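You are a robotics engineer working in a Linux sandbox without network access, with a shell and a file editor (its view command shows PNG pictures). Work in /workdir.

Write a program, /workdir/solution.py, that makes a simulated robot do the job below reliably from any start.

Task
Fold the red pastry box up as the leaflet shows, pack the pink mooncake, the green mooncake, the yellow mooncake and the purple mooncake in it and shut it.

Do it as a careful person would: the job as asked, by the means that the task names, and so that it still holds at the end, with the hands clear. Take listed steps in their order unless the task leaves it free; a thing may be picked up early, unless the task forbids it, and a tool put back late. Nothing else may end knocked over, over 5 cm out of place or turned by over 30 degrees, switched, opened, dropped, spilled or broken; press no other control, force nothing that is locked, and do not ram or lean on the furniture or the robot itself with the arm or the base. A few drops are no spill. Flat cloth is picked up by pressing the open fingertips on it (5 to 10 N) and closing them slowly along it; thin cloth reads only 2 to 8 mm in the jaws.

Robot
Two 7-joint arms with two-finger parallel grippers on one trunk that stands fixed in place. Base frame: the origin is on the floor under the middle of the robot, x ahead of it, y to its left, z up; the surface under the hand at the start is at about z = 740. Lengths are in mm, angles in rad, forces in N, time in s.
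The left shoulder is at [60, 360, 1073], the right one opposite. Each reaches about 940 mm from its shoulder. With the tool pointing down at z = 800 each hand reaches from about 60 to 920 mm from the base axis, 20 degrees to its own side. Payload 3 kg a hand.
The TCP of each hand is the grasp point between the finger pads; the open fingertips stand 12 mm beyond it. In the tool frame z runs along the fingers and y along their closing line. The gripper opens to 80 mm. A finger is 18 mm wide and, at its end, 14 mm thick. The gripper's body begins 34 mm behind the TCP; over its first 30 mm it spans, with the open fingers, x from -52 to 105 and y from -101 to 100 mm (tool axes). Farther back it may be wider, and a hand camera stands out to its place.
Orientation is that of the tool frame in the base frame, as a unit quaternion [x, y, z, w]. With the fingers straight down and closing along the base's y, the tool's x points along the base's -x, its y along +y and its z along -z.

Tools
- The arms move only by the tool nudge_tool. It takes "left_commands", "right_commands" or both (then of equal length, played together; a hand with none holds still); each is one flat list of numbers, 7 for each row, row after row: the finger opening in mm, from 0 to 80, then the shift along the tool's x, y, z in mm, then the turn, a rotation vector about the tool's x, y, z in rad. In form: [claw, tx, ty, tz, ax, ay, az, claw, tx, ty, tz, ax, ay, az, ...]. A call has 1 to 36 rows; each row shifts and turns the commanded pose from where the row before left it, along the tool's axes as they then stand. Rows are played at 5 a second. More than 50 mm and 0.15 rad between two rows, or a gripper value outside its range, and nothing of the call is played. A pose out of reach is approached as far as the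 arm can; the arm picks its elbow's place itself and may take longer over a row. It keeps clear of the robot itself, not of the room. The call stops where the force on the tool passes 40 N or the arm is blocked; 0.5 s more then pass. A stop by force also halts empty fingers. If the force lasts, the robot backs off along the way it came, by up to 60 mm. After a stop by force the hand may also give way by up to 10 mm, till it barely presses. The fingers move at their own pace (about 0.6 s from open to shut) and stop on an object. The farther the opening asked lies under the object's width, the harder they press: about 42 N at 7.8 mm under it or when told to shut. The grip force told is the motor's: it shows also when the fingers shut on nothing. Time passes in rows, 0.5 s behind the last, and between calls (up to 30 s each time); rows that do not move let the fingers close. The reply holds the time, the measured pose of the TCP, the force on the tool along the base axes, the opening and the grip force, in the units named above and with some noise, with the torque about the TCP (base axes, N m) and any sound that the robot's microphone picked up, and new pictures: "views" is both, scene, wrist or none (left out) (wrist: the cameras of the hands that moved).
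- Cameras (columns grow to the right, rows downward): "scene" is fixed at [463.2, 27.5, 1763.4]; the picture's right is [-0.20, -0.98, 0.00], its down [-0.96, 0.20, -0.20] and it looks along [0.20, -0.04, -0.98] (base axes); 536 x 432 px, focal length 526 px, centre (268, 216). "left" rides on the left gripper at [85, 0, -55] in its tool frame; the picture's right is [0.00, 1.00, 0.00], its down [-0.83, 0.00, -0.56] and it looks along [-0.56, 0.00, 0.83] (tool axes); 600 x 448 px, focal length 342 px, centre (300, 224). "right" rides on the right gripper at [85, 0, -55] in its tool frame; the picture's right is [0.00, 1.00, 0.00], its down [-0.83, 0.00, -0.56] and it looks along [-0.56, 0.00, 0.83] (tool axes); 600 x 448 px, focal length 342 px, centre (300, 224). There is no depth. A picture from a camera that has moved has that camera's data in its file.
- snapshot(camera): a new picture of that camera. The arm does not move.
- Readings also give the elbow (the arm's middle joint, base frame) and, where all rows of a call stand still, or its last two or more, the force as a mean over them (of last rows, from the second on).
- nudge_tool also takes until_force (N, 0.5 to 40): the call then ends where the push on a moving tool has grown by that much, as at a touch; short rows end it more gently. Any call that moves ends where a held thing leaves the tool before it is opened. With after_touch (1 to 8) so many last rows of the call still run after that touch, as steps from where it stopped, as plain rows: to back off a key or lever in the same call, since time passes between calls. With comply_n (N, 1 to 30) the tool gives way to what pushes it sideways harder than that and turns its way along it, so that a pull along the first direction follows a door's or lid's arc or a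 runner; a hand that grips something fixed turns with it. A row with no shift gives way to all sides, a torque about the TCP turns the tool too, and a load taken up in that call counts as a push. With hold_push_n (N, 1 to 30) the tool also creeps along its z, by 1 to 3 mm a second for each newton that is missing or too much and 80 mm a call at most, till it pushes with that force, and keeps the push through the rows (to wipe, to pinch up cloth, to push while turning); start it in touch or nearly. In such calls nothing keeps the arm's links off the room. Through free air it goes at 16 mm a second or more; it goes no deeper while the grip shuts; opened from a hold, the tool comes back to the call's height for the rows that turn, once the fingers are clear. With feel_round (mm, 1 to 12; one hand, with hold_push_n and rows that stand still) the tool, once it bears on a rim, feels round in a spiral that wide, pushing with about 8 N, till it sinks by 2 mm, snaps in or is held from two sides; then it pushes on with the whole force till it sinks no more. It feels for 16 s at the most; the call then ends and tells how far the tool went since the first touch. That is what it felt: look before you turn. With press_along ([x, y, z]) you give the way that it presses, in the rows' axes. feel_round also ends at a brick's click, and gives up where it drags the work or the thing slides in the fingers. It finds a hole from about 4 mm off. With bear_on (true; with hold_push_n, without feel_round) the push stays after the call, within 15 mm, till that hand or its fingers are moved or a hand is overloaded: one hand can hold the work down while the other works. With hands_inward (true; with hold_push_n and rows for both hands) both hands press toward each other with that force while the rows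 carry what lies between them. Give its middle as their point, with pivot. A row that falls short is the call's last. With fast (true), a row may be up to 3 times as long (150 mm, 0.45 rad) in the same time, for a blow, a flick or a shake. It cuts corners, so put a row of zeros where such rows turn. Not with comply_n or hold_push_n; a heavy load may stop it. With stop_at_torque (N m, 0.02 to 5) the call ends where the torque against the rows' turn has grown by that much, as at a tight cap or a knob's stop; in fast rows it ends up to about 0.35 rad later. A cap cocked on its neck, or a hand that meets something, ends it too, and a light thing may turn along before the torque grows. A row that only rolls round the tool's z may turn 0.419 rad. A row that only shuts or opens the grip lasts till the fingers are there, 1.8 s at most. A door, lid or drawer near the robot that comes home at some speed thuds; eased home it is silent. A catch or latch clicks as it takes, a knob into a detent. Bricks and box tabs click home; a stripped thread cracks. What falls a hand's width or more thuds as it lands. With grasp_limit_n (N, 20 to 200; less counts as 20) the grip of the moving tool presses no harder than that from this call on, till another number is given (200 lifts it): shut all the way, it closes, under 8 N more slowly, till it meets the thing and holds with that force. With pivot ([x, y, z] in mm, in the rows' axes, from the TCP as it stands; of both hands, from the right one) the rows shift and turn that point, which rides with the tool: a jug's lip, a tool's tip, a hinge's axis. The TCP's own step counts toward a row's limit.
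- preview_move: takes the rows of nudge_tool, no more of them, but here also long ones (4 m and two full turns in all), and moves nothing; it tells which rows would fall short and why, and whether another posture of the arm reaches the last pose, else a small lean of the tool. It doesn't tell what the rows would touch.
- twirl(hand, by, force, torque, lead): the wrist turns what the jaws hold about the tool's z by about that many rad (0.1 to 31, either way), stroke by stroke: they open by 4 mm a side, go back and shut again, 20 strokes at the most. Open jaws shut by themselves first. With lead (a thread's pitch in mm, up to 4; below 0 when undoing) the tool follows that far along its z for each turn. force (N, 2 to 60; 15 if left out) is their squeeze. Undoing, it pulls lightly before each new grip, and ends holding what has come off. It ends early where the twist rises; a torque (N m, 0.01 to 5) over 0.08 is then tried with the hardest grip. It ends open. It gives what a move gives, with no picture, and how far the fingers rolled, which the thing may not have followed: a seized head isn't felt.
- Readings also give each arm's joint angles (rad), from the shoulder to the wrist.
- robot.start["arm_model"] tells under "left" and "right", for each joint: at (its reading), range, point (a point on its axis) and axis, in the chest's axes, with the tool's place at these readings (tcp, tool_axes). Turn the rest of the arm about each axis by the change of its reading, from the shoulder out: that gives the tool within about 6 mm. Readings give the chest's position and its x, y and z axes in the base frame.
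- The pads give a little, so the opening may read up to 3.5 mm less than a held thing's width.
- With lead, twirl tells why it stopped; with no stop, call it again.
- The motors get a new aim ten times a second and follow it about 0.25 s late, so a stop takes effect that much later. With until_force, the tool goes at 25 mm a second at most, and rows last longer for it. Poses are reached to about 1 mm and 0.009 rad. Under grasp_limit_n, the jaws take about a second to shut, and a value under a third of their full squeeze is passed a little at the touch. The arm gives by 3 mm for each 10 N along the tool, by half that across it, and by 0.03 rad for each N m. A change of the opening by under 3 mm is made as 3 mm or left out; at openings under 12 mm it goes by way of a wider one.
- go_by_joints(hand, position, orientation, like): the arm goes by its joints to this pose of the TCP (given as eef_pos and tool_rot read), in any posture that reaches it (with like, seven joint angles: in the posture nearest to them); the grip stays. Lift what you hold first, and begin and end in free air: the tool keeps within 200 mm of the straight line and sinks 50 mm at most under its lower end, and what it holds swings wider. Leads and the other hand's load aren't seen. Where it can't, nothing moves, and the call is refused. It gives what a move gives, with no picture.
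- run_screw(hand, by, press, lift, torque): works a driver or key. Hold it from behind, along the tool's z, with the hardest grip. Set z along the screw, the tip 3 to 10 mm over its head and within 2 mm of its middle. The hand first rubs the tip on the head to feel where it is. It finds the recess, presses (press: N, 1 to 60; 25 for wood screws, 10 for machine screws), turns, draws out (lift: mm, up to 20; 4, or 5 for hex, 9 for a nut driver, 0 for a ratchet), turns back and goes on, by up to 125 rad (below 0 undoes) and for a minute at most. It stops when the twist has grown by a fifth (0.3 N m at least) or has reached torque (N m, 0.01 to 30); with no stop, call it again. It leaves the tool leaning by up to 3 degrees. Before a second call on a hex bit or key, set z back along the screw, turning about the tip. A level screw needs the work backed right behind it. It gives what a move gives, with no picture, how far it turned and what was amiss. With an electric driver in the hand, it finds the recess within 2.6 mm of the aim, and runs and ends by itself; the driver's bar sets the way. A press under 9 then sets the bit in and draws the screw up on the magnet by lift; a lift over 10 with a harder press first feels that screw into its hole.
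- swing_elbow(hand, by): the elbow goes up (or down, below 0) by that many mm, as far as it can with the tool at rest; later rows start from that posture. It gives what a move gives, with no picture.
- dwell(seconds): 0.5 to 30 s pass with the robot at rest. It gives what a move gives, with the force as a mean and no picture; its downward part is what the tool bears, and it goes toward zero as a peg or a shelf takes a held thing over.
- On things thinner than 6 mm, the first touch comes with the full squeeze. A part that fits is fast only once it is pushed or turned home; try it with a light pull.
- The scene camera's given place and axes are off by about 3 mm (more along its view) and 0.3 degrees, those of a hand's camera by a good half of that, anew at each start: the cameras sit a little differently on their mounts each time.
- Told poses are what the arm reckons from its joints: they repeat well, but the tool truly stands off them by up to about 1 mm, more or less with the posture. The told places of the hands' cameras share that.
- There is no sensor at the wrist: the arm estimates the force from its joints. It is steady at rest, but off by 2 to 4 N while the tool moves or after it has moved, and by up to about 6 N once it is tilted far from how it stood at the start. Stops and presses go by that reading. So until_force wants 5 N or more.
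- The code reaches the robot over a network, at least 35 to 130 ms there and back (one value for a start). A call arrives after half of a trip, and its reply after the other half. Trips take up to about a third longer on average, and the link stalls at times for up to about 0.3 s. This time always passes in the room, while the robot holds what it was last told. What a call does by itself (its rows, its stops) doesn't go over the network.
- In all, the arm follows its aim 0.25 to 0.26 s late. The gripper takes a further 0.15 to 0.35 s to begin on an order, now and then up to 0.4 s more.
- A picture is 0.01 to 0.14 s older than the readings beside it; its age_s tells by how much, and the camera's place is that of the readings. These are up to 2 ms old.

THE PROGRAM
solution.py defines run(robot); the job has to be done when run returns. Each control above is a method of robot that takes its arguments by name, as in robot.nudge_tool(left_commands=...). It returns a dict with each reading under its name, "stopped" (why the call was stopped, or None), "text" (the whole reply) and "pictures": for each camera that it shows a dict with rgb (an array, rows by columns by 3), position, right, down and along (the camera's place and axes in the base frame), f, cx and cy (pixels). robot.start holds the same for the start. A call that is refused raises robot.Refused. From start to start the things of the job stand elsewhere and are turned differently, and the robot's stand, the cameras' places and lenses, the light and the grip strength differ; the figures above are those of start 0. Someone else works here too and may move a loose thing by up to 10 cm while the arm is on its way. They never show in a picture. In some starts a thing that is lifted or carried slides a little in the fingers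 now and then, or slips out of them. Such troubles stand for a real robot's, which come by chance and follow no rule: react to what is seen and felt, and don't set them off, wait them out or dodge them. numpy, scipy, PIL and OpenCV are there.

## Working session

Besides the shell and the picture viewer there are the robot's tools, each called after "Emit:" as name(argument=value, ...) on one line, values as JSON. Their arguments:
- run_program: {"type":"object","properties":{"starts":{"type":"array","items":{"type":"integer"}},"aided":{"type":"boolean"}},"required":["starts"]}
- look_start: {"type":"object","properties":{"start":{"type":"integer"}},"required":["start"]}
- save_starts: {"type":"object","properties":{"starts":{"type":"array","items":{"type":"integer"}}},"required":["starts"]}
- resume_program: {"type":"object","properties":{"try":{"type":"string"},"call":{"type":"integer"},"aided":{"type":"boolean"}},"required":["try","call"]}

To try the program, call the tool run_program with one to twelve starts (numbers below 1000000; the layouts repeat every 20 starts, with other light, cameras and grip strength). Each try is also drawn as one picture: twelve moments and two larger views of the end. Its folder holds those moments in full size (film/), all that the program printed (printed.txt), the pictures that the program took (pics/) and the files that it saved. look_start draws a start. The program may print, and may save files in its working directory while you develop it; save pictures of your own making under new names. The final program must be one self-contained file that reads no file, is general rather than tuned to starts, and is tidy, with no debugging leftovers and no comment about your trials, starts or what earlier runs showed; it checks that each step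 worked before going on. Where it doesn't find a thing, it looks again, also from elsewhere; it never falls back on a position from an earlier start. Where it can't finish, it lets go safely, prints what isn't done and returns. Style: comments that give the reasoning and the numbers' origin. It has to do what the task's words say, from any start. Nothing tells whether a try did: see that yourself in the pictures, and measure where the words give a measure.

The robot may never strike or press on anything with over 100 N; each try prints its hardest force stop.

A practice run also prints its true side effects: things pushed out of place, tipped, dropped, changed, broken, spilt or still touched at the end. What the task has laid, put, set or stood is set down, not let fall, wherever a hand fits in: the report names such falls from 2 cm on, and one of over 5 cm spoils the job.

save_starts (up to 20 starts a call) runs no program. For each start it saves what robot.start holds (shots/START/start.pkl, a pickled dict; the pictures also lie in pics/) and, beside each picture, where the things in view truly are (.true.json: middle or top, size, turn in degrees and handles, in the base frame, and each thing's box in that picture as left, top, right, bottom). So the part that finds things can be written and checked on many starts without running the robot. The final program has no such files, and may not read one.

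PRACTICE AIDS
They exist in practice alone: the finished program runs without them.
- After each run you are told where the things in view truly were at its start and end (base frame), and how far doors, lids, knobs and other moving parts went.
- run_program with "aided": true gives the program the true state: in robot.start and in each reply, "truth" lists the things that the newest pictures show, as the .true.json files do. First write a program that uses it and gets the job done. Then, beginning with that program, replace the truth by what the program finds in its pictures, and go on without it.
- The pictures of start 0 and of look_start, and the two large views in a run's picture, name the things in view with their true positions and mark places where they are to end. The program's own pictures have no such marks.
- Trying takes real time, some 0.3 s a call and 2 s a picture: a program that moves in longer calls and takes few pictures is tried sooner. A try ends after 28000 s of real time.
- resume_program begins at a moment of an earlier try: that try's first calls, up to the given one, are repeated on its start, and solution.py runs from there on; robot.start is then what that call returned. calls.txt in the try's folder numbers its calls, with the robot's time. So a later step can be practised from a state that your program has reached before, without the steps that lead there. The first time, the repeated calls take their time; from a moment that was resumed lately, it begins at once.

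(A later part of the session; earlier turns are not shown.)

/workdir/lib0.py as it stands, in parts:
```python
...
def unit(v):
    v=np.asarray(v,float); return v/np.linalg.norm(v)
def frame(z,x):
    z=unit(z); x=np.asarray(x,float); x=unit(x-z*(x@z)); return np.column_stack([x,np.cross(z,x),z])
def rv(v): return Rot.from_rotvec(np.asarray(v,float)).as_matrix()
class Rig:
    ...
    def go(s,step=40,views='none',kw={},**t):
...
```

```bash
cd /workdir; python3 - <<'E'
import cv2,numpy as np
f=lambda n: cv2.resize(cv2.imread(f'runs/002_start0/pics/{n}_left.png'),None,fx=1.6,fy=1.6,interpolation=cv2.INTER_CUBIC)
cv2.imwrite('v/a.png',np.vstack([np.hstack([f('006'),f('008')]),np.hstack([f('010'),f('013')])]))
E
```

```text
(no output)
```

View /workdir/v/a.png

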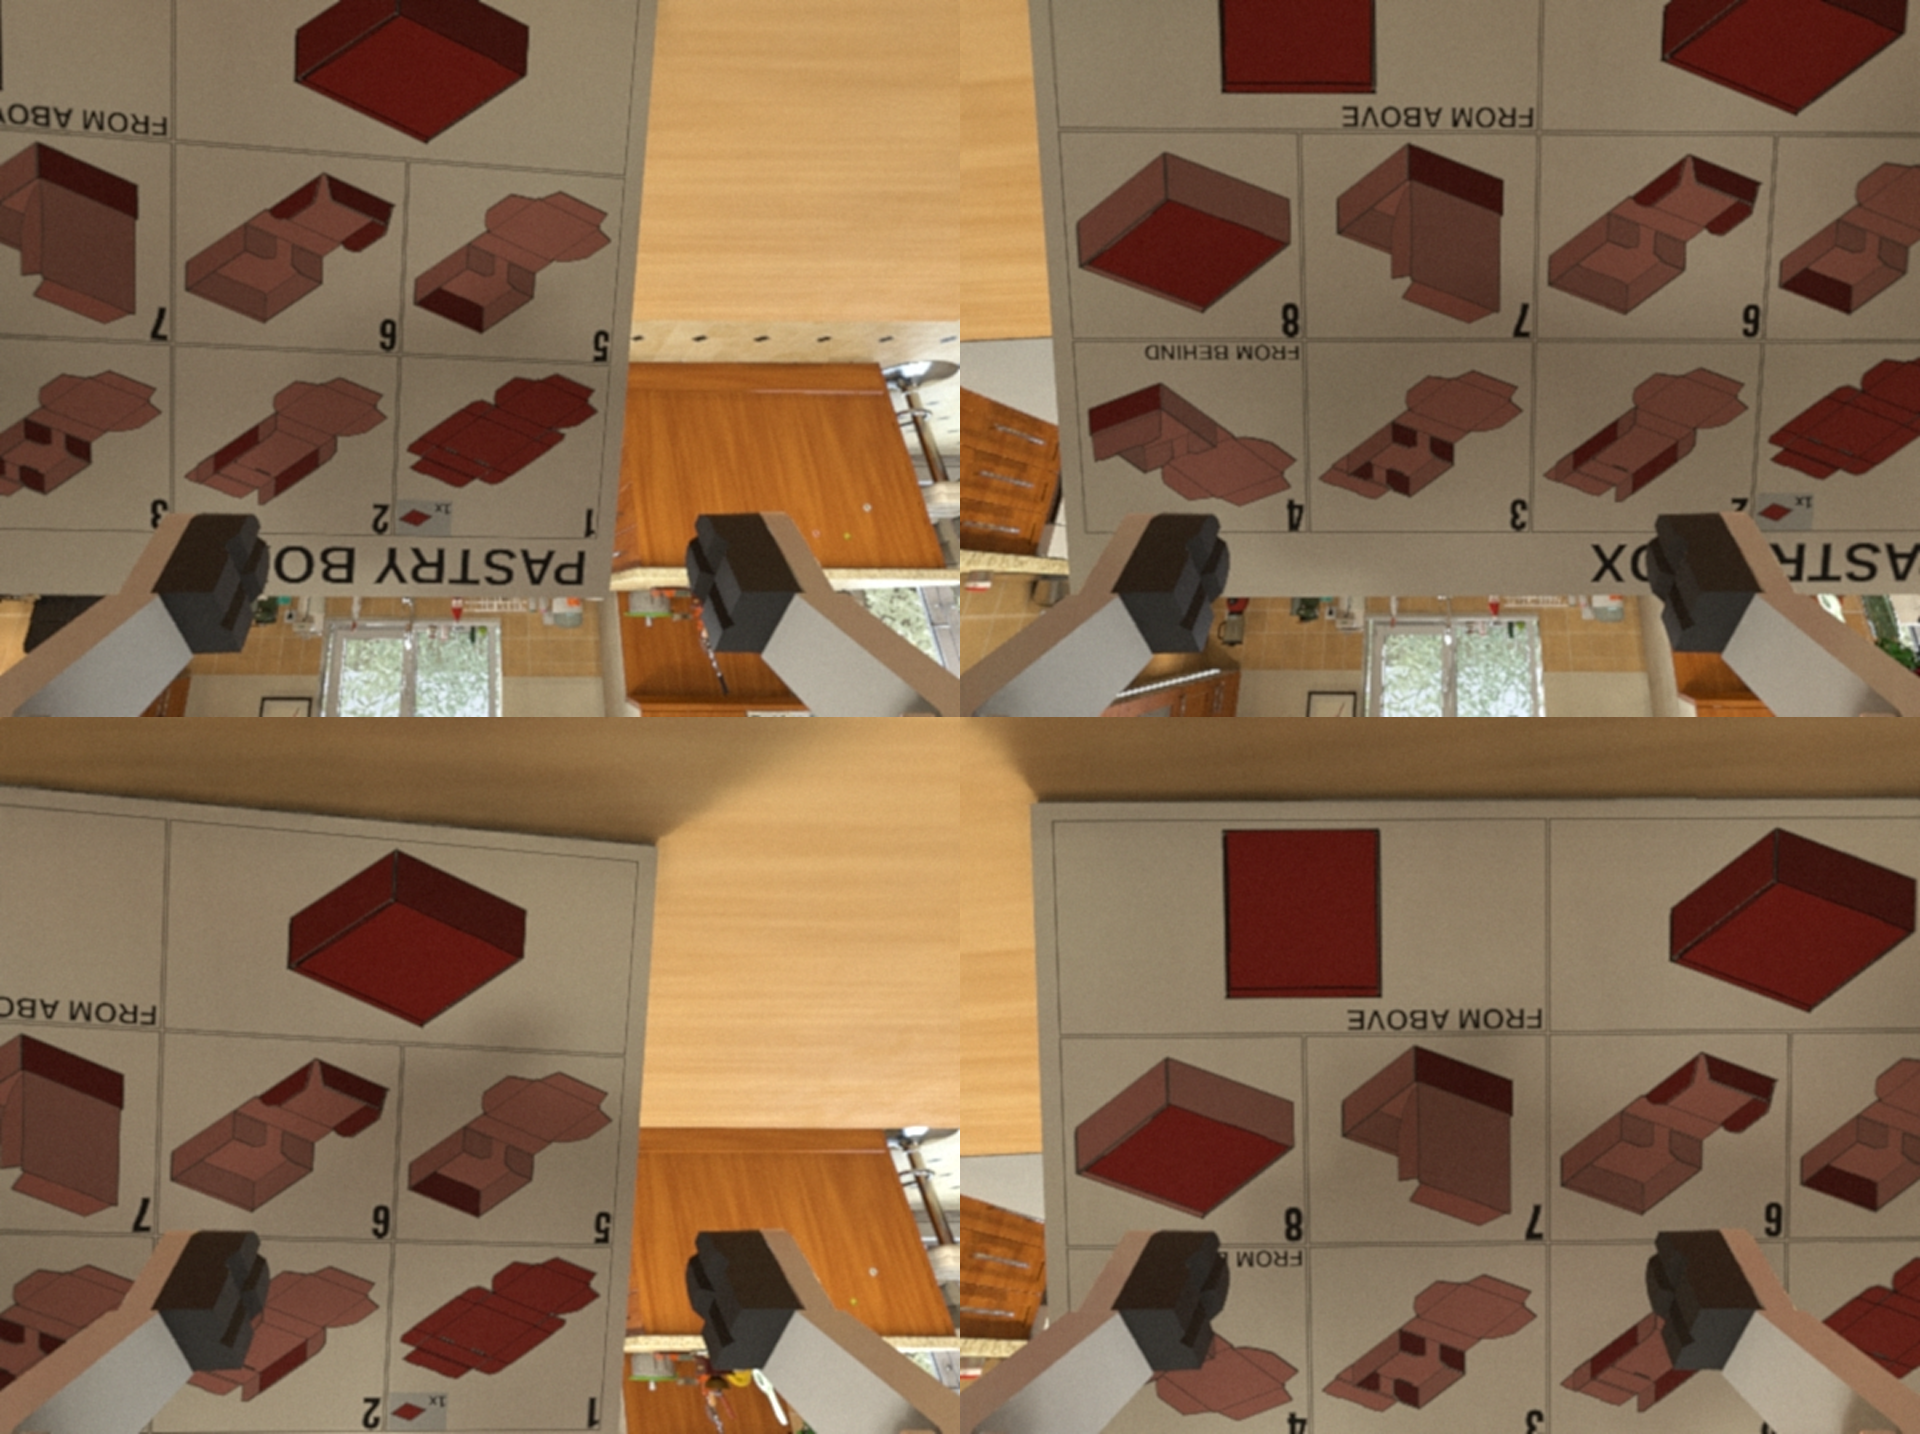

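```bash
cd /workdir; python3 - <<'E'
import cv2,numpy as np
def f(n): return cv2.imread(f'runs/002_start0/pics/{n}_left.png')[::-1,::-1]
a=f('008')[110:375,0:540]; b=f('006')[110:375,205:600]
im=np.hstack([b[:, :270],a[:,230:]])
im=np.clip(im*1.6,0,255).astype(np.uint8)
cv2.imwrite('v/a.png',cv2.resize(im,None,fx=3,fy=3,interpolation=cv2.INTER_CUBIC))
E
```

```text
(no output)
```

View /workdir/v/a.png

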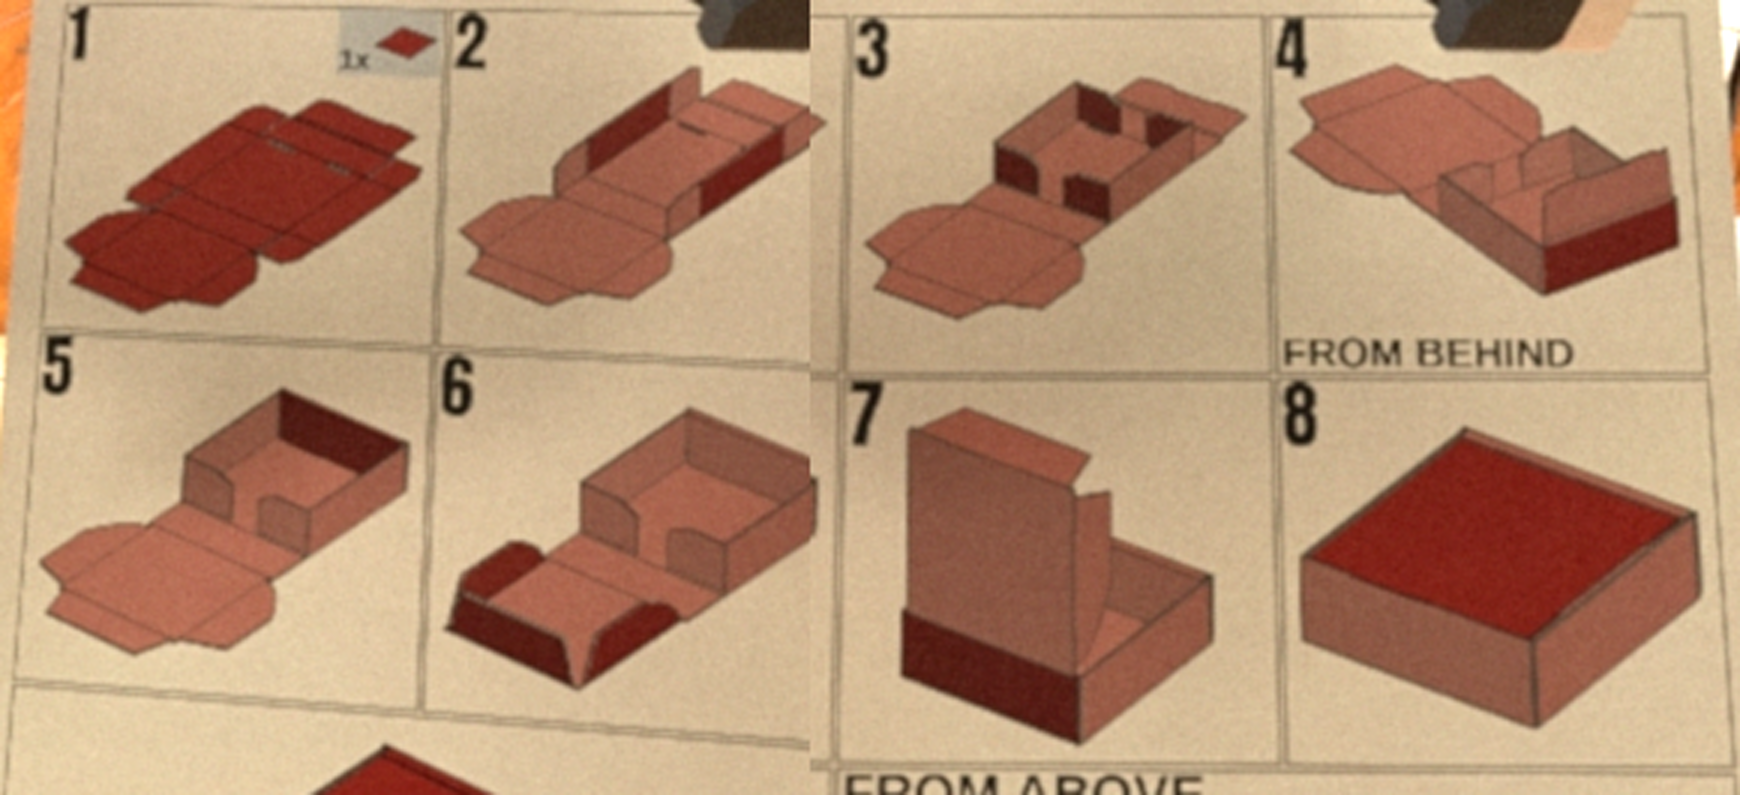

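```bash
cd /workdir; cat >> lib0.py <<'E'
def look(cam,target,x):
    a=unit(np.array(target,float)-cam); C=frame(a,x)
    Ct=frame([-.5627,0,.8266],[1,0,0]); R=C@Ct.T
    return np.array(cam)-R@np.array([85,0,-55.]),R
E
cat > solution.py <<'E'
import sys,os,pickle
sys.path.insert(0,'/workdir')
from lib0 import *
def run(robot):
    g=Rig(robot); P={}
    g.go(left=([450,500,1050],g.R['left'],80),right=([450,-450,1050],g.R['right'],80))
    def snap(n,c):
        P[n]=robot.snapshot(camera=c)['pictures'][c]; P[n]['p']=dict(g.p); P[n]['R']=dict(g.R)
    snap('scene','scene')
    for i,(x,y) in enumerate([(587,230),(587,116),(587,0),(587,-110)]):
        p,R=look(np.array([x+25,y,960.]),[x+25,y,750],[-1,0,0])
        g.go(left=(p,R,80)); snap(f'b{i}','left')
    # fingers of the right hand as the left camera sees them
    p,R=look(np.array([560,130,960.]),[560,-40,955],[0,0,-1])
    g.go(left=([500,250,1050],R,80))
    g.go(left=(p,R,80))
    D=frame([0,0,-1],[-1,0,0])
    for i,(yaw,w) in enumerate([(0,80),(np.pi/2,80),(np.pi/2,0)]):
        g.go(right=([560,-100 if i<1 else -50,930],rv([0,0,yaw])@D,w))
        robot.dwell(seconds=1)
        snap(f'f{i}','left')
    pickle.dump(P,open('P.pkl','wb'))
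E
```

```text
(no output)
```

Emit:
run_program(starts=[3])

```text
start 3: the program ran to its end; ended at 28 s after 21 calls; force stops 0; side effects: none; picture: runs/003_start3/film.png
truly, at the start (base frame, mm): red pastry box middle [587.0, 116.0, 750.0], turned 180.0 degrees; pink mooncake middle [513.0, 362.0, 760.0], turned 149.0 degrees; red pastry box inside top [587.0, 114.0, 752.0], turned 180.0 degrees; green mooncake middle [546.0, -371.0, 757.0], turned -61.0 degrees; yellow mooncake middle [737.0, 293.0, 760.0], turned -5.0 degrees; purple mooncake middle [748.0, -278.0, 759.0], turned -95.0 degrees; red pastry box lid flap middle [585.0, -194.0, 750.0], turned to 0.0 degrees (shut 90.0, open 0.0); red pastry box right lid wing middle [493.0, -98.0, 750.0], turned to 0.0 degrees (shut 90.0, open 0.0); red pastry box lid middle [585.0, -95.0, 750.0], turned to 0.0 degrees (shut 90.0, open 0.0); red pastry box left lid wing middle [678.0, -99.0, 750.0], turned to 0.0 degrees (shut 90.0, open 0.0); red pastry box right back ear middle [483.0, 9.0, 750.0], turned to 0.0 degrees (shut 90.0, open 0.0); red pastry box back wall middle [586.0, 8.0, 750.0], turned to -0.0 degrees (shut 90.0, open 0.0); red pastry box right front ear middle [484.0, 224.0, 750.0], turned to -0.0 degrees (shut 90.0, open 0.0); maple pastry board middle [586.0, 22.0, 744.0], turned -90.0 degrees; red pastry box inner wall middle [588.0, 283.0, 750.0], turned to 0.0 degrees (shut 90.0, open 0.0); red pastry box wall top middle [588.0, 254.0, 750.0], turned to 0.0 degrees (shut 90.0, open 0.0)
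truly, at the end (base frame, mm): red pastry box middle [587.0, 116.0, 750.0], turned 180.0 degrees; pink mooncake middle [513.0, 362.0, 760.0], turned 149.0 degrees; red pastry box inside top [587.0, 114.0, 752.0], turned 180.0 degrees; green mooncake middle [546.0, -371.0, 757.0], turned -61.0 degrees; yellow mooncake middle [737.0, 293.0, 760.0], turned -5.0 degrees; purple mooncake middle [748.0, -278.0, 759.0], turned -95.0 degrees; red pastry box lid middle [585.0, -95.0, 750.0], turned to 0.0 degrees (shut 90.0, open 0.0); red pastry box back wall middle [586.0, 8.0, 750.0], turned to -0.0 degrees (shut 90.0, open 0.0); red pastry box right lid wing middle [493.0, -98.0, 750.0], turned to 0.0 degrees (shut 90.0, open 0.0); maple pastry board middle [586.0, 22.0, 744.0], turned -90.0 degrees; red pastry box right back ear middle [483.0, 9.0, 750.0], turned to 0.0 degrees (shut 90.0, open 0.0); red pastry box left lid wing middle [678.0, -99.0, 750.0], turned to 0.0 degrees (shut 90.0, open 0.0); red pastry box left back ear middle [689.0, 8.0, 750.0], turned to 0.0 degrees (shut 90.0, open 0.0); red pastry box lid flap middle [585.0, -194.0, 750.0], turned to 0.0 degrees (shut 90.0, open 0.0); red pastry box right side middle [484.0, 117.0, 750.0], turned to -0.0 degrees (shut 90.0, open 0.0); red pastry box left side middle [690.0, 115.0, 750.0], turned to -0.0 degrees (shut 90.0, open 0.0)
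truly, parts that move: red pastry box lid flap turns from 90 (shut) to 0 (open) degrees: 0 at the start, 0 to 0 on the way, 0 at the end; red pastry box right lid wing turns from 90 (shut) to 0 (open) degrees: 0 at the start, 0 to 0 on the way, 0 at the end; red pastry box lid turns from 90 (shut) to 0 (open) degrees: 0 at the start, 0 to 0 on the way, 0 at the end; red pastry box left lid wing turns from 90 (shut) to 0 (open) degrees: 0 at the start, 0 to 0 on the way, 0 at the end; red pastry box right back ear turns from 90 (shut) to 0 (open) degrees: 0 at the start, 0 to 0 on the way, 0 at the end; red pastry box back wall turns from 90 (shut) to 0 (open) degrees: -0 at the start, -0 to -0 on the way, -0 at the end; red pastry box right front ear turns from 90 (shut) to 0 (open) degrees: -0 at the start, -0 to -0 on the way, -0 at the end; red pastry box inner wall turns from 90 (shut) to 0 (open) degrees: 0 at the start, 0 to 0 on the way, 0 at the end
left err [ 0.   0.  -0.6] 0.0 F [-0.1, 1.0, -1.5] w 79.9 0.1
right err [ 0.2 -0.4 -0.2] 0.0 F [1.8, -0.8, 2.4] w 79.9 0.0
left err [ 0.2 -0.6  1.1] 0.0022 F [-0.1, 2.1, -1.5] w 79.9 0.1
left err [-0.5  0.  -0.6] 0.004 F [1.1, 0.6, -1.1] w 79.9 0.0
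left err [-0.4  0.4  0.7] 0.0076 F [2.0, 0.5, -2.4] w 79.9 0.0
left err [ -0.5 102.7   0.7] 0.0076 F [1.9, 1.1, -3.4] w 79.9 0.0
left err [-0.1  1.1 -0.4] 0.0031 F [-0.2, -1.1, 0.1] w 79.9 0.1
left err [ 0.4 -0.8  0.1] 0.0064 F [-1.6, 1.4, 0.9] w 79.9 0.0
right err [ 0.1 -1.5  0.3] 0.002 F [1.0, -1.0, 0.8] w 79.9 0.0
right err [-0.4  1.5  1.1] 0.0053 F [2.1, -0.5, 1.8] w 79.9 0.1
right err [-0.1 -0.8 -0.4] 0.0035 F [1.9, 1.0, 1.9] w 0.0 15.6
```

```bash
cd /workdir; cat > vis0.py <<'E'
import numpy as np, cv2, pickle
def proj(pic,P):
    d=np.asarray(P,float)-pic['position']; z=d@pic['along']
    return np.stack([pic['cx']+pic['f']*(d@pic['right'])/z,pic['cy']+pic['f']*(d@pic['down'])/z],-1)
def ortho(pic,o,eu,ev,ur,vr,k=3):
    u=np.arange(ur[0],ur[1],1/k); v=np.arange(vr[0],vr[1],1/k)
    P=np.asarray(o,float)+u[:,None,None]*np.asarray(eu,float)+v[None,:,None]*np.asarray(ev,float)
    q=proj(pic,P).astype(np.float32)-0.5
    return cv2.remap(pic['rgb'][:,:,::-1].copy(),q[...,0],q[...,1],cv2.INTER_CUBIC)
def grid(im,ur,vr,k,st=20):
    for u in range(int(np.ceil(ur[0]/st))*st,ur[1],st):
        y=int((u-ur[0])*k); cv2.line(im,(0,y),(12,y),(255,255,0),1); cv2.putText(im,str(u),(14,y+4),0,.4,(255,255,0),1)
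        for v in range(int(np.ceil(vr[0]/st))*st,vr[1],st): cv2.circle(im,(int((v-vr[0])*k),y),1,(255,255,0),-1)
    for v in range(int(np.ceil(vr[0]/st))*st,vr[1],st):
        x=int((v-vr[0])*k); cv2.putText(im,str(v),(x-12,12),0,.4,(255,255,0),1)
    return im
E
python3 - <<'E'
from vis0 import *
P=pickle.load(open('runs/003_start3/P.pkl','rb'))
a=np.radians(179.6); eu=[np.cos(a),np.sin(a),0]; ev=[-np.sin(a),np.cos(a),0]
ims=[]
for n,vr in (('b0',(-205,-20)),('b1',(-20,60)),('b2',(60,180)),('b3',(180,340))):
    ims.append(ortho(P[n],[587,116,752],eu,ev,(-145,145),vr,3.4))
im=np.hstack(ims); cv2.imwrite('v/a.png',grid(im,(-145,145),(-205,340),3.4))
cv2.imwrite('v/b.png',np.hstack([P[f'f{i}']['rgb'][:,:,::-1] for i in range(3)]))
E
```

```text
(no output)
```

View /workdir/v/a.png

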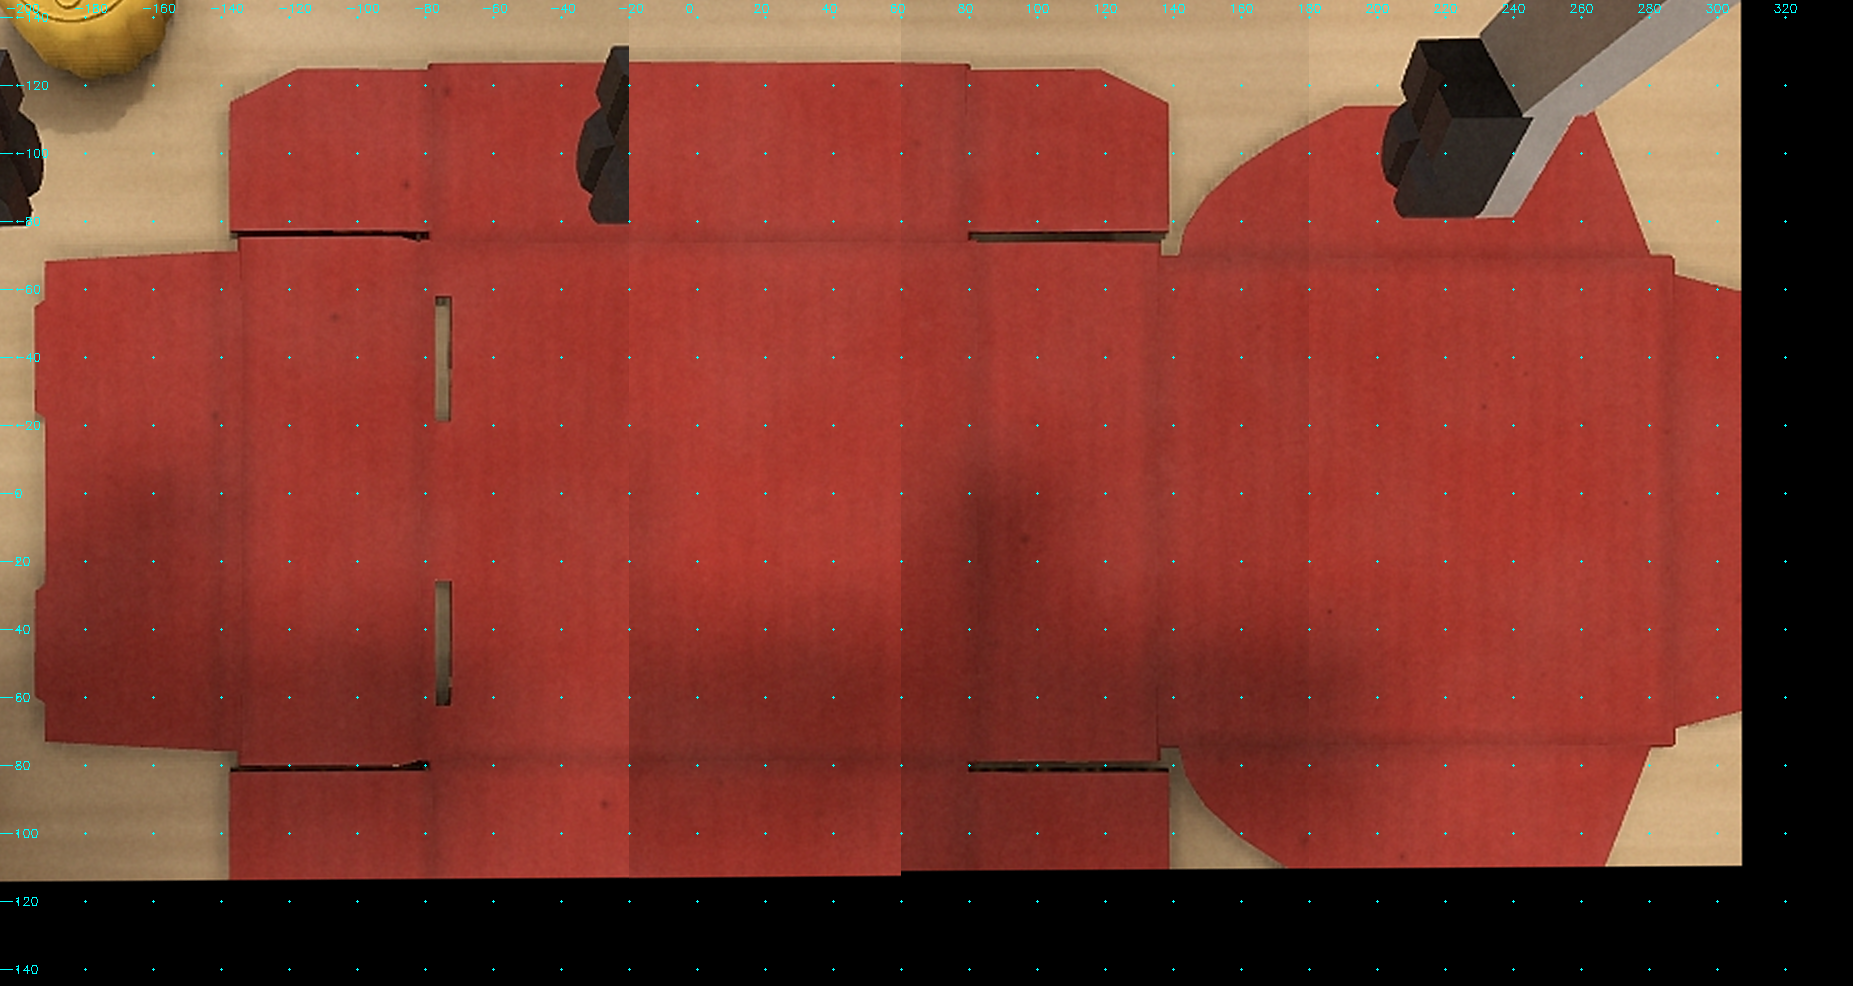

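View /workdir/v/b.png

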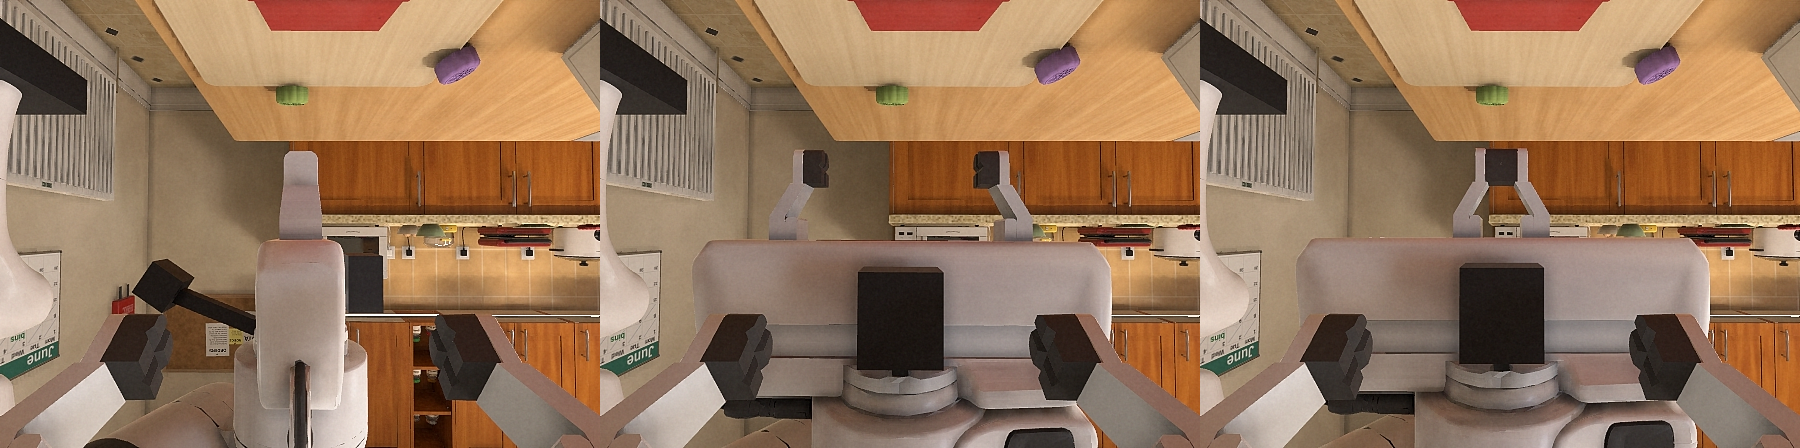

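```bash
cd /workdir; python3 - <<'E'
from vis0 import *
P=pickle.load(open('runs/003_start3/P.pkl','rb'))
def o(n,ax,off,ur,vr,k,st):
    p=P[n]['p']['right'];R=P[n]['R']['right']
    other=R[:,1-ax]; other=other*np.sign(other@(P[n]['position']-p))
    return grid(ortho(P[n],p+other*off,R[:,2],R[:,ax],ur,vr,k),ur,vr,k,st)
a=o('f0',0,0,(-150,20),(-70,125),4,10); b=o('f1',1,9,(-50,18),(-70,-20),10,5); c=o('f2',1,9,(-50,18),(-30,30),10,5)
cv2.imwrite('v/a.png',np.hstack([a,b,c]))
E
```

```text
(no output)
```

View /workdir/v/a.png

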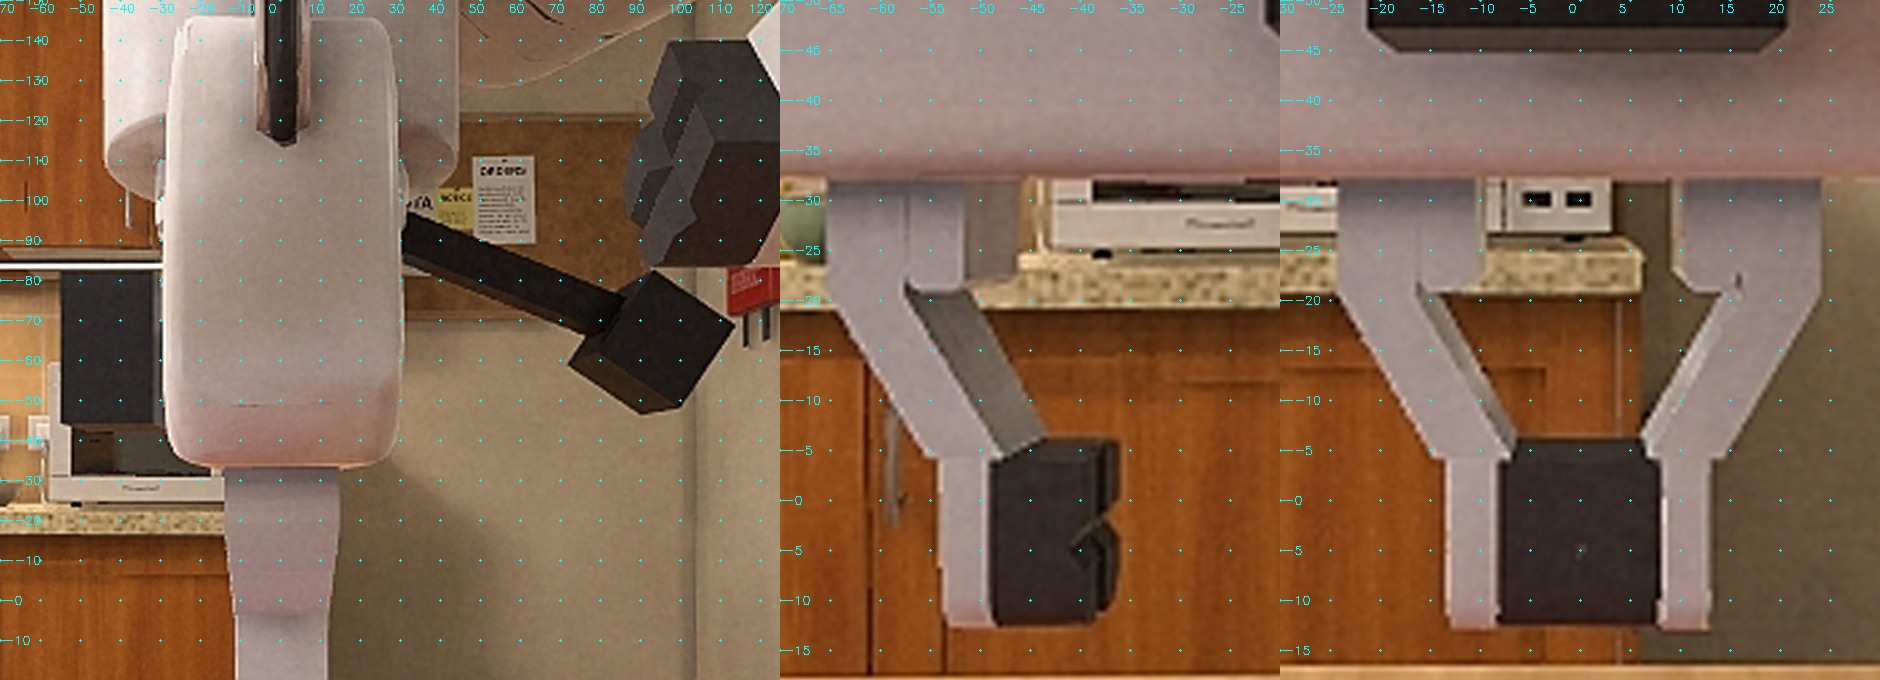

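```bash
cd /workdir; cat > lib1.py <<'E'
import numpy as np, cv2, time, pickle, os
from scipy.spatial.transform import Rotation as Rot
np.set_printoptions(precision=1,suppress=True,linewidth=200)
rad=np.radians
H=('left','right'); Z=np.array([0,0,1.])
def unit(v):
    v=np.asarray(v,float); return v/np.linalg.norm(v)
def frame(z,x):
    z=unit(z); x=np.asarray(x,float); x=unit(x-z*(x@z)); return np.column_stack([x,np.cross(z,x),z])
def rv(v): return Rot.from_rotvec(np.asarray(v,float)).as_matrix()
def rlog(R): return Rot.from_matrix(R).as_rotvec()
SH={'inner wall':'IW','wall top':'WT','front wall':'FW','left lid wing':'lW','right lid wing':'rW','right front ear':'rFE','left front ear':'lFE','right back ear':'rBE','left back ear':'lBE','lid flap':'FL','lid':'LID','back wall':'BW','right side':'rS','left side':'lS'}
class Rig:
    def __init__(s,robot):
        s.r=robot; s.sync(robot.start); s.T={}; s.note(robot.start)
        s.w={h:round(robot.start[h+'_width']) for h in H}
    def sync(s,rep,hands=H):
        if not hasattr(s,'p'): s.p={};s.R={}
        s.last=rep
        for h in hands:
            s.p[h]=np.array(rep[h+'_eef_pos'],float); s.R[h]=Rot.from_quat(rep[h+'_tool_rot']).as_matrix()
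    def note(s,rep):
        s.now={}
        for t in rep.get('truth') or []:
            n=t['name'].replace('red pastry box','').strip(); n=SH.get(n,n or 'box'); s.T[n]=t; s.now[n]=t
    def state(s):
        b=s.now.get('box')
        return ' '.join(f"{k}={s.now[k]['now']:.0f}" for k in SH.values() if k in s.now and abs(s.now[k]['now'])>.4)+(f" box={b['centre']},{b['yaw']},t{b['tilt']}" if b else '')+' ?'+','.join(k for k in SH.values() if k not in s.now)
    def snap(s,c='scene',tag=''):
        rep=s.r.snapshot(camera=c); s.note(rep); print(tag,'|',s.state()); return rep['pictures'][c]
    def play(s,paths,step=40,turn=.13,tag='',**kw):
        """paths: hand -> list of (p,R,w); equal lengths"""
        rows={h:[] for h in paths}; p=dict(s.p); R=dict(s.R)
        for k in range(len(next(iter(paths.values())))):
            n=1
            for h in paths:
                q,Q,w=paths[h][k]
                n=max(n,int(np.ceil(np.linalg.norm(q-p[h])/step-1e-6)),int(np.ceil(np.linalg.norm(rlog(R[h].T@Q))/turn)))
            for h in paths:
                q,Q,w=paths[h][k]; d=rlog(R[h].T@Q)/n; dp=(q-p[h])/n
                for i in range(n):
                    rows[h].append([w,*(R[h].T@dp),*d]); R[h]=R[h]@rv(d)
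                p[h]=np.array(q,float); s.w[h]=w
        N=len(rows[h])
        for i in range(0,N,36):
            rep=s.r.nudge_tool(**{h+'_commands':[float(x) for r in rows[h][i:i+36] for x in r] for h in rows},**kw)
            s.sync(rep); s.note(rep)
            if rep['stopped']: break
        o=f"{tag} t={rep['t']:.0f}"
        for h in paths:
            e=np.linalg.norm(rlog(s.R[h].T@R[h]))
            o+=f" {h[0]} e{s.p[h]-p[h]}"+(f" r{e:.2f}" if e>.02 else '')+f" F{np.array(rep[h+'_wrist_force'])}"
            if paths[h][-1][2]>0: o+=f" w{rep[h+'_width']},{rep[h+'_grasp_force']}"
        if rep['stopped']: o+=' STOP '+str(rep['stopped'])
        for k in rep:
            if 'sound' in k or 'heard' in k: o+=f' {k}={rep[k]}'
        print(o,'|',s.state())
        return rep
    def go(s,h,*pts,**kw): return s.play({h:list(pts)},**kw)
class Box:
    def __init__(s,c,yaw):
        s.o=np.array([c[0],c[1],749.]); a=rad(yaw)
        s.v=np.array([-np.sin(a),np.cos(a),0]); s.u=np.array([np.cos(a),np.sin(a),0])
        if s.u[0]<0: s.u=-s.u
        s.L='left' if s.v[1]>0 else 'right'; s.F='right' if s.L=='left' else 'left'
    def d(s,u,v,z=0): return u*s.u+v*s.v+z*Z
    def P(s,u,v,z=0): return s.o+s.d(u,v,z)
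    def R(s,cam,lean=(0,0)):
        """cam: direction (u,v) of tool x; lean: degrees the hand leans toward (u,v)"""
        l=s.d(*lean); return rv(np.cross(Z,l)*np.pi/180)@frame(-Z,s.d(*cam))
    def pose(s,pt,R,w=0,at=(0,0,12)): return (s.P(*pt)-R@np.array(at,float),R,w)
E
cat > solution.py <<'E'
import sys
sys.path.insert(0,'/workdir')
from lib1 import *
def run(robot):
    g=Rig(robot); b=Box(g.T['box']['centre'],g.T['box']['yaw'])
    F,L=b.F,b.L
    Rh=b.R((0,-1),(0,-25)); Rp=b.R((0,1),(0,0))
    g.play({F:[b.pose((0,-55,80),Rh)],L:[b.pose((-145,50,80),Rp)]},tag='above')
    g.go(F,b.pose((0,-55,15),Rh),step=20)
    rep=g.go(F,b.pose((0,-55,-5),Rh),step=3,until_force=12,tag='hold')
    print(rep['text'])
    g.go(L,b.pose((-150,50,8),Rp),step=20)
    rep=g.go(L,b.pose((-150,50,-5),Rp),step=2,until_force=5,tag='touch')
    print(rep['text'], g.p[L])
    for i in range(2):
        rep=robot.nudge_tool(**{L+'_commands':[0]*7*3}); print(rep[L+'_eef_pos'],rep[L+'_wrist_force'],rep[F+'_eef_pos'],rep[F+'_wrist_force'])
    g.sync(rep)
    g.snap()
    at=(0,13.5*np.sign(Rp[:,1]@b.u),12)
    g.go(L,b.pose((-128,50,0),Rp,at=at),step=2,tag='edge')
    for a in (10,20,30,45,60,75,90):
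        r=51 if a<25 else 48
        g.go(L,b.pose((-76.5-r*np.cos(rad(a)),50,r*np.sin(rad(a))*(1 if a<40 else .8)),Rp,at=at),step=3,tag=f'a{a}')
        g.snap()
    g.go(L,b.pose((-150,50,45),Rp,at=at),step=5,tag='back')
    g.snap()
    robot.dwell(seconds=5)
    g.snap()
E
```

```text
(no output)
```

Emit:
run_program(starts=[3], aided=true)

```text
start 3: the program ran to its end; ended at 33 s after 27 calls; force stops 0; side effects: pastry box is still touched; picture: runs/004_start3/film.png
truly, at the start (base frame, mm): red pastry box middle [587.0, 116.0, 750.0], turned 180.0 degrees; pink mooncake middle [513.0, 362.0, 760.0], turned 149.0 degrees; red pastry box inside top [587.0, 114.0, 752.0], turned 180.0 degrees; green mooncake middle [546.0, -371.0, 757.0], turned -61.0 degrees; yellow mooncake middle [737.0, 293.0, 760.0], turned -5.0 degrees; purple mooncake middle [748.0, -278.0, 759.0], turned -95.0 degrees; red pastry box lid flap middle [585.0, -194.0, 750.0], turned to 0.0 degrees (shut 90.0, open 0.0); red pastry box right lid wing middle [493.0, -98.0, 750.0], turned to 0.0 degrees (shut 90.0, open 0.0); red pastry box lid middle [585.0, -95.0, 750.0], turned to 0.0 degrees (shut 90.0, open 0.0); red pastry box left lid wing middle [678.0, -99.0, 750.0], turned to 0.0 degrees (shut 90.0, open 0.0); red pastry box right back ear middle [483.0, 9.0, 750.0], turned to 0.0 degrees (shut 90.0, open 0.0); red pastry box back wall middle [586.0, 8.0, 750.0], turned to -0.0 degrees (shut 90.0, open 0.0); red pastry box right front ear middle [484.0, 224.0, 750.0], turned to -0.0 degrees (shut 90.0, open 0.0); maple pastry board middle [586.0, 22.0, 744.0], turned -90.0 degrees; red pastry box inner wall middle [588.0, 283.0, 750.0],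 turned to 0.0 degrees (shut 90.0, open 0.0); red pastry box wall top middle [588.0, 254.0, 750.0], turned to 0.0 degrees (shut 90.0, open 0.0)
truly, at the end (base frame, mm): red pastry box middle [591.0, 116.0, 750.0], turned 180.0 degrees; pink mooncake middle [514.0, 362.0, 760.0], turned 149.0 degrees; red pastry box inside top [591.0, 114.0, 752.0], turned 180.0 degrees; green mooncake middle [546.0, -371.0, 757.0], turned -61.0 degrees; yellow mooncake middle [737.0, 293.0, 760.0], turned -5.0 degrees; purple mooncake middle [749.0, -278.0, 759.0], turned -96.0 degrees; red pastry box front wall middle [591.0, 224.0, 750.0], turned to 0.0 degrees (shut 90.0, open 0.0); red pastry box wall top middle [592.0, 254.0, 750.0], turned to -0.0 degrees (shut 90.0, open 0.0); red pastry box right side middle [488.0, 117.0, 751.0], turned to 0.0 degrees (shut 90.0, open 0.0); red pastry box right back ear middle [487.0, 9.0, 751.0], turned to 0.0 degrees (shut 90.0, open 0.0); red pastry box inner wall middle [592.0, 284.0, 750.0], turned to -0.0 degrees (shut 90.0, open 0.0); red pastry box right front ear middle [488.0, 224.0, 751.0], turned to 0.0 degrees (shut 90.0, open 0.0); red pastry box left front ear middle [694.0, 223.0, 750.0], turned to 0.0 degrees (shut 90.0, open 0.0); red pastry box left side middle [694.0, 115.0, 750.0], turned to 0.0 degrees (shut 90.0, open 0.0); maple pastry board middle [586.0, 22.0, 744.0], turned -90.0 degrees; red pastry box back wall middle [590.0, 8.0, 750.0], turned to -0.0 degrees (shut 90.0, open 0.0)
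truly, parts that move: red pastry box lid flap turns from 90 (shut) to 0 (open) degrees: 0 at the start, 0 to 0 on the way, 0 at the end; red pastry box right lid wing turns from 90 (shut) to 0 (open) degrees: 0 at the start, 0 to 0 on the way, 0 at the end; red pastry box lid turns from 90 (shut) to 0 (open) degrees: 0 at the start, 0 to 0 on the way, 0 at the end; red pastry box left lid wing turns from 90 (shut) to 0 (open) degrees: 0 at the start, 0 to 0 on the way, 0 at the end; red pastry box right back ear turns from 90 (shut) to 0 (open) degrees: 0 at the start, 0 to 0 on the way, 0 at the end; red pastry box back wall turns from 90 (shut) to 0 (open) degrees: -0 at the start, -0 to -0 on the way, -0 at the end; red pastry box right front ear turns from 90 (shut) to 0 (open) degrees: -0 at the start, -0 to -0 on the way, 0 at the end; red pastry box inner wall turns from 90 (shut) to 0 (open) degrees: 0 at the start, 0 to 0 on the way, -0 at the end
eft_wrist_force: [-0.6, 0.4, 1.0]
left_moment: [-0.04, -0.02, 0.21]
left_width: 0.0
left_grasp_force: 15.7
left_joint angles: [0.141, 0.586, 0.162, 2.149, 0.867, 0.435, -2.096]
left_elbow: [299.1, 313.2, 1291.0]
right_eef_pos: [436.3, 65.8, 761.4]
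right_tool_rot: [-0.707, 0.708, 0.001, 0.001]
right_wrist_force: [0.3, 0.1, 1.9]
right_moment: [0.02, 0.18, -0.16]
right_width: 0.0
right_grasp_force: 16.9
right_joint angles: [0.571, 0.63, 0.248, 2.103, -0.339, 0.445, -0.489]
right_elbow: [260.0, -206.8, 1281.1]
right joints allow a turn about the tool's z of: [3.491, -3.665]
chest position: [0.2, 0.1, 1073.0]
chest axes: [[1.0, 0.0, 0.0], [0.0, 1.0, 0.0], [0.0, 0.0, 1.0]]
stopped in row 7 (right hand): the force on the tool changed by as much as was asked; the commanded pose now lies on the row's line, as far along as the tool got [436.3  65.8 761.4]
[436.4, 65.7, 761.4] [0.7, 0.2, 1.5] [586.9, 176.3, 766.5] [-0.6, 0.3, 1.2]
[436.4, 65.7, 761.4] [0.7, 0.2, 1.5] [586.9, 176.3, 766.5] [-0.5, 0.2, 1.1]
 |  box=[587.0, 116.0, 750.0],180.0,t0 ?lW,rW,lBE,FL,LID
edge t=14 r e[-0.2  0.6  0.6] F[-1.  -1.7  3.6] |  box=[589.0, 116.0, 750.0],180.0,t0 ?lW,rW,lBE,FL,LID
a10 t=15 r e[ 0.5 -0.3 -0.8] F[ 0.6 -3.2 -0.3] |  box=[590.0, 116.0, 750.0],180.0,t0 ?lW,rW,lBE,FL,LID
 |  box=[590.0, 116.0, 750.0],180.0,t0 ?lW,rW,lBE,FL,LID
a20 t=16 r e[ 0.  -0.2  0.1] F[ 0.5 -1.5 -0.1] |  box=[590.0, 116.0, 750.0],180.0,t0 ?lW,rW,lBE,FL,LID
 |  box=[590.0, 116.0, 750.0],180.0,t0 ?lW,rW,lBE,FL,LID
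a30 t=18 r e[-0.1  0.6  0.1] F[ 0.2  0.9 -0.6] |  box=[591.0, 116.0, 750.0],180.0,t0 ?lW,rW,lBE,FL,LID
 |  box=[591.0, 116.0, 750.0],180.0,t0 ?lW,rW,lBE,FL,LID
a45 t=19 r e[ 0.2 -0.4 -0.2] F[ 0.9 -0.4  1. ] |  box=[591.0, 116.0, 750.0],180.0,t0 ?lW,rW,lBE,FL,LID
 |  box=[591.0, 116.0, 750.0],180.0,t0 ?lW,rW,lBE,FL,LID
a60 t=20 r e[-0.1  0.9  0.1] F[ 1.5  1.3 -0.6] |  box=[591.0, 116.0, 750.0],180.0,t0 ?lW,rW,lBE,FL,LID
 |  box=[591.0, 116.0, 750.0],180.0,t0 ?lW,rW,lBE,FL,LID
a75 t=22 r e[ 0.  -0.7 -0.3] F[1.  0.1 0.6] |  box=[591.0, 116.0, 750.0],180.0,t0 ?lW,rW,lBE,FL,LID
 |  box=[591.0, 116.0, 750.0],180.0,t0 ?lW,rW,lBE,FL,LID
a90 t=24 r e[-0.1  0.1 -0.1] F[0.7 0.1 2. ] |  box=[591.0, 116.0, 750.0],180.0,t0 ?lW,rW,lBE,FL,LID
 |  box=[591.0, 116.0, 750.0],180.0,t0 ?lW,rW,lBE,FL,LID
back t=27 r e[-0.6  0.1 -0.9] F[0.6 1.  0.7] |  box=[591.0, 116.0, 750.0],180.0,t0 ?lW,rW,lBE,FL,LID
 |  box=[591.0, 116.0, 750.0],180.0,t0 ?lW,rW,lBE,FL,LID
 |  box=[591.0, 116.0, 750.0],180.0,t0 ?lW,rW,lBE,FL,LID
```

```bash
cd /workdir; python3 - <<'E'
s=open('lib1.py').read()
s=s.replace("rad=np.radians\n","rad=np.radians\ndef print(*a):\n    with open('log.txt','a') as f: f.write(' '.join(str(x) for x in a)+'\\n')\n")
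s=s.replace("+' ?'+','.join(k for k in SH.values() if k not in s.now)","")
open('lib1.py','w').write(s)
E
cat > lg <<'E'
#!/bin/bash
d=$(ls -d /workdir/runs/*/ | sort | tail -1); echo $d; cut -c1-${W:-260} $d/log.txt; tail -5 $d/printed.txt
E
chmod +x lg
cat > solution.py <<'E'
import sys
sys.path.insert(0,'/workdir')
from lib1 import *
def run(robot):
    g=Rig(robot); b=Box(g.T['box']['centre'],g.T['box']['yaw'])
    F,L=b.F,b.L
    Rh=b.R((0,-1),(0,-25)); Rp=b.R((0,1),(0,0))
    g.play({F:[b.pose((0,-55,80),Rh)],L:[b.pose((-145,50,80),Rp)]},tag='above')
    g.play({F:[b.pose((0,-55,10),Rh)],L:[b.pose((-150,50,8),Rp)]},step=20)
    g.snap()
    rep=robot.nudge_tool(**{F+'_commands':[0]*7*5},hold_push_n=15,bear_on=True,press_along=list(Rh.T@-Z)); g.sync(rep)
    print(rep['text'][-200:],rep[F+'_eef_pos'],rep[F+'_wrist_force'])
    g.go(L,b.pose((-150,50,-3),Rp),step=2,tag='touch')
    for i in range(2):
        rep=robot.nudge_tool(**{L+'_commands':[0]*7*3}); print(rep[L+'_eef_pos'],rep[L+'_wrist_force'],rep[F+'_eef_pos'],rep[F+'_wrist_force'])
    for dz in (-1,-1,-1,-1,-1):
        rep=robot.nudge_tool(**{L+'_commands':[0,0,0,dz,0,0,0]+[0]*7*3}); print(rep[L+'_eef_pos'],rep[L+'_wrist_force'],rep[F+'_eef_pos'],rep[F+'_wrist_force'])
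    g.sync(rep)
    at=(0,13.5*np.sign(Rp[:,1]@b.u),12)
    g.go(L,b.pose((-131,50,0),Rp,at=at),step=2,tag='edge')
    g.go(L,b.pose((-128,50,0),Rp,at=at),step=2,tag='edge')
    for a in (5,10,20,30,45,60,75,90):
        r=51 if a<25 else 48
        g.go(L,b.pose((-76.5-r*np.cos(rad(a)),50,r*np.sin(rad(a))*(1 if a<40 else .8)),Rp,at=at),step=3,tag=f'a{a}')
    g.snap()
    g.go(L,b.pose((-150,50,45),Rp,at=at),step=5,tag='back')
    g.snap()
    robot.dwell(seconds=5)
    g.snap()
E
```

```text
(no output)
```

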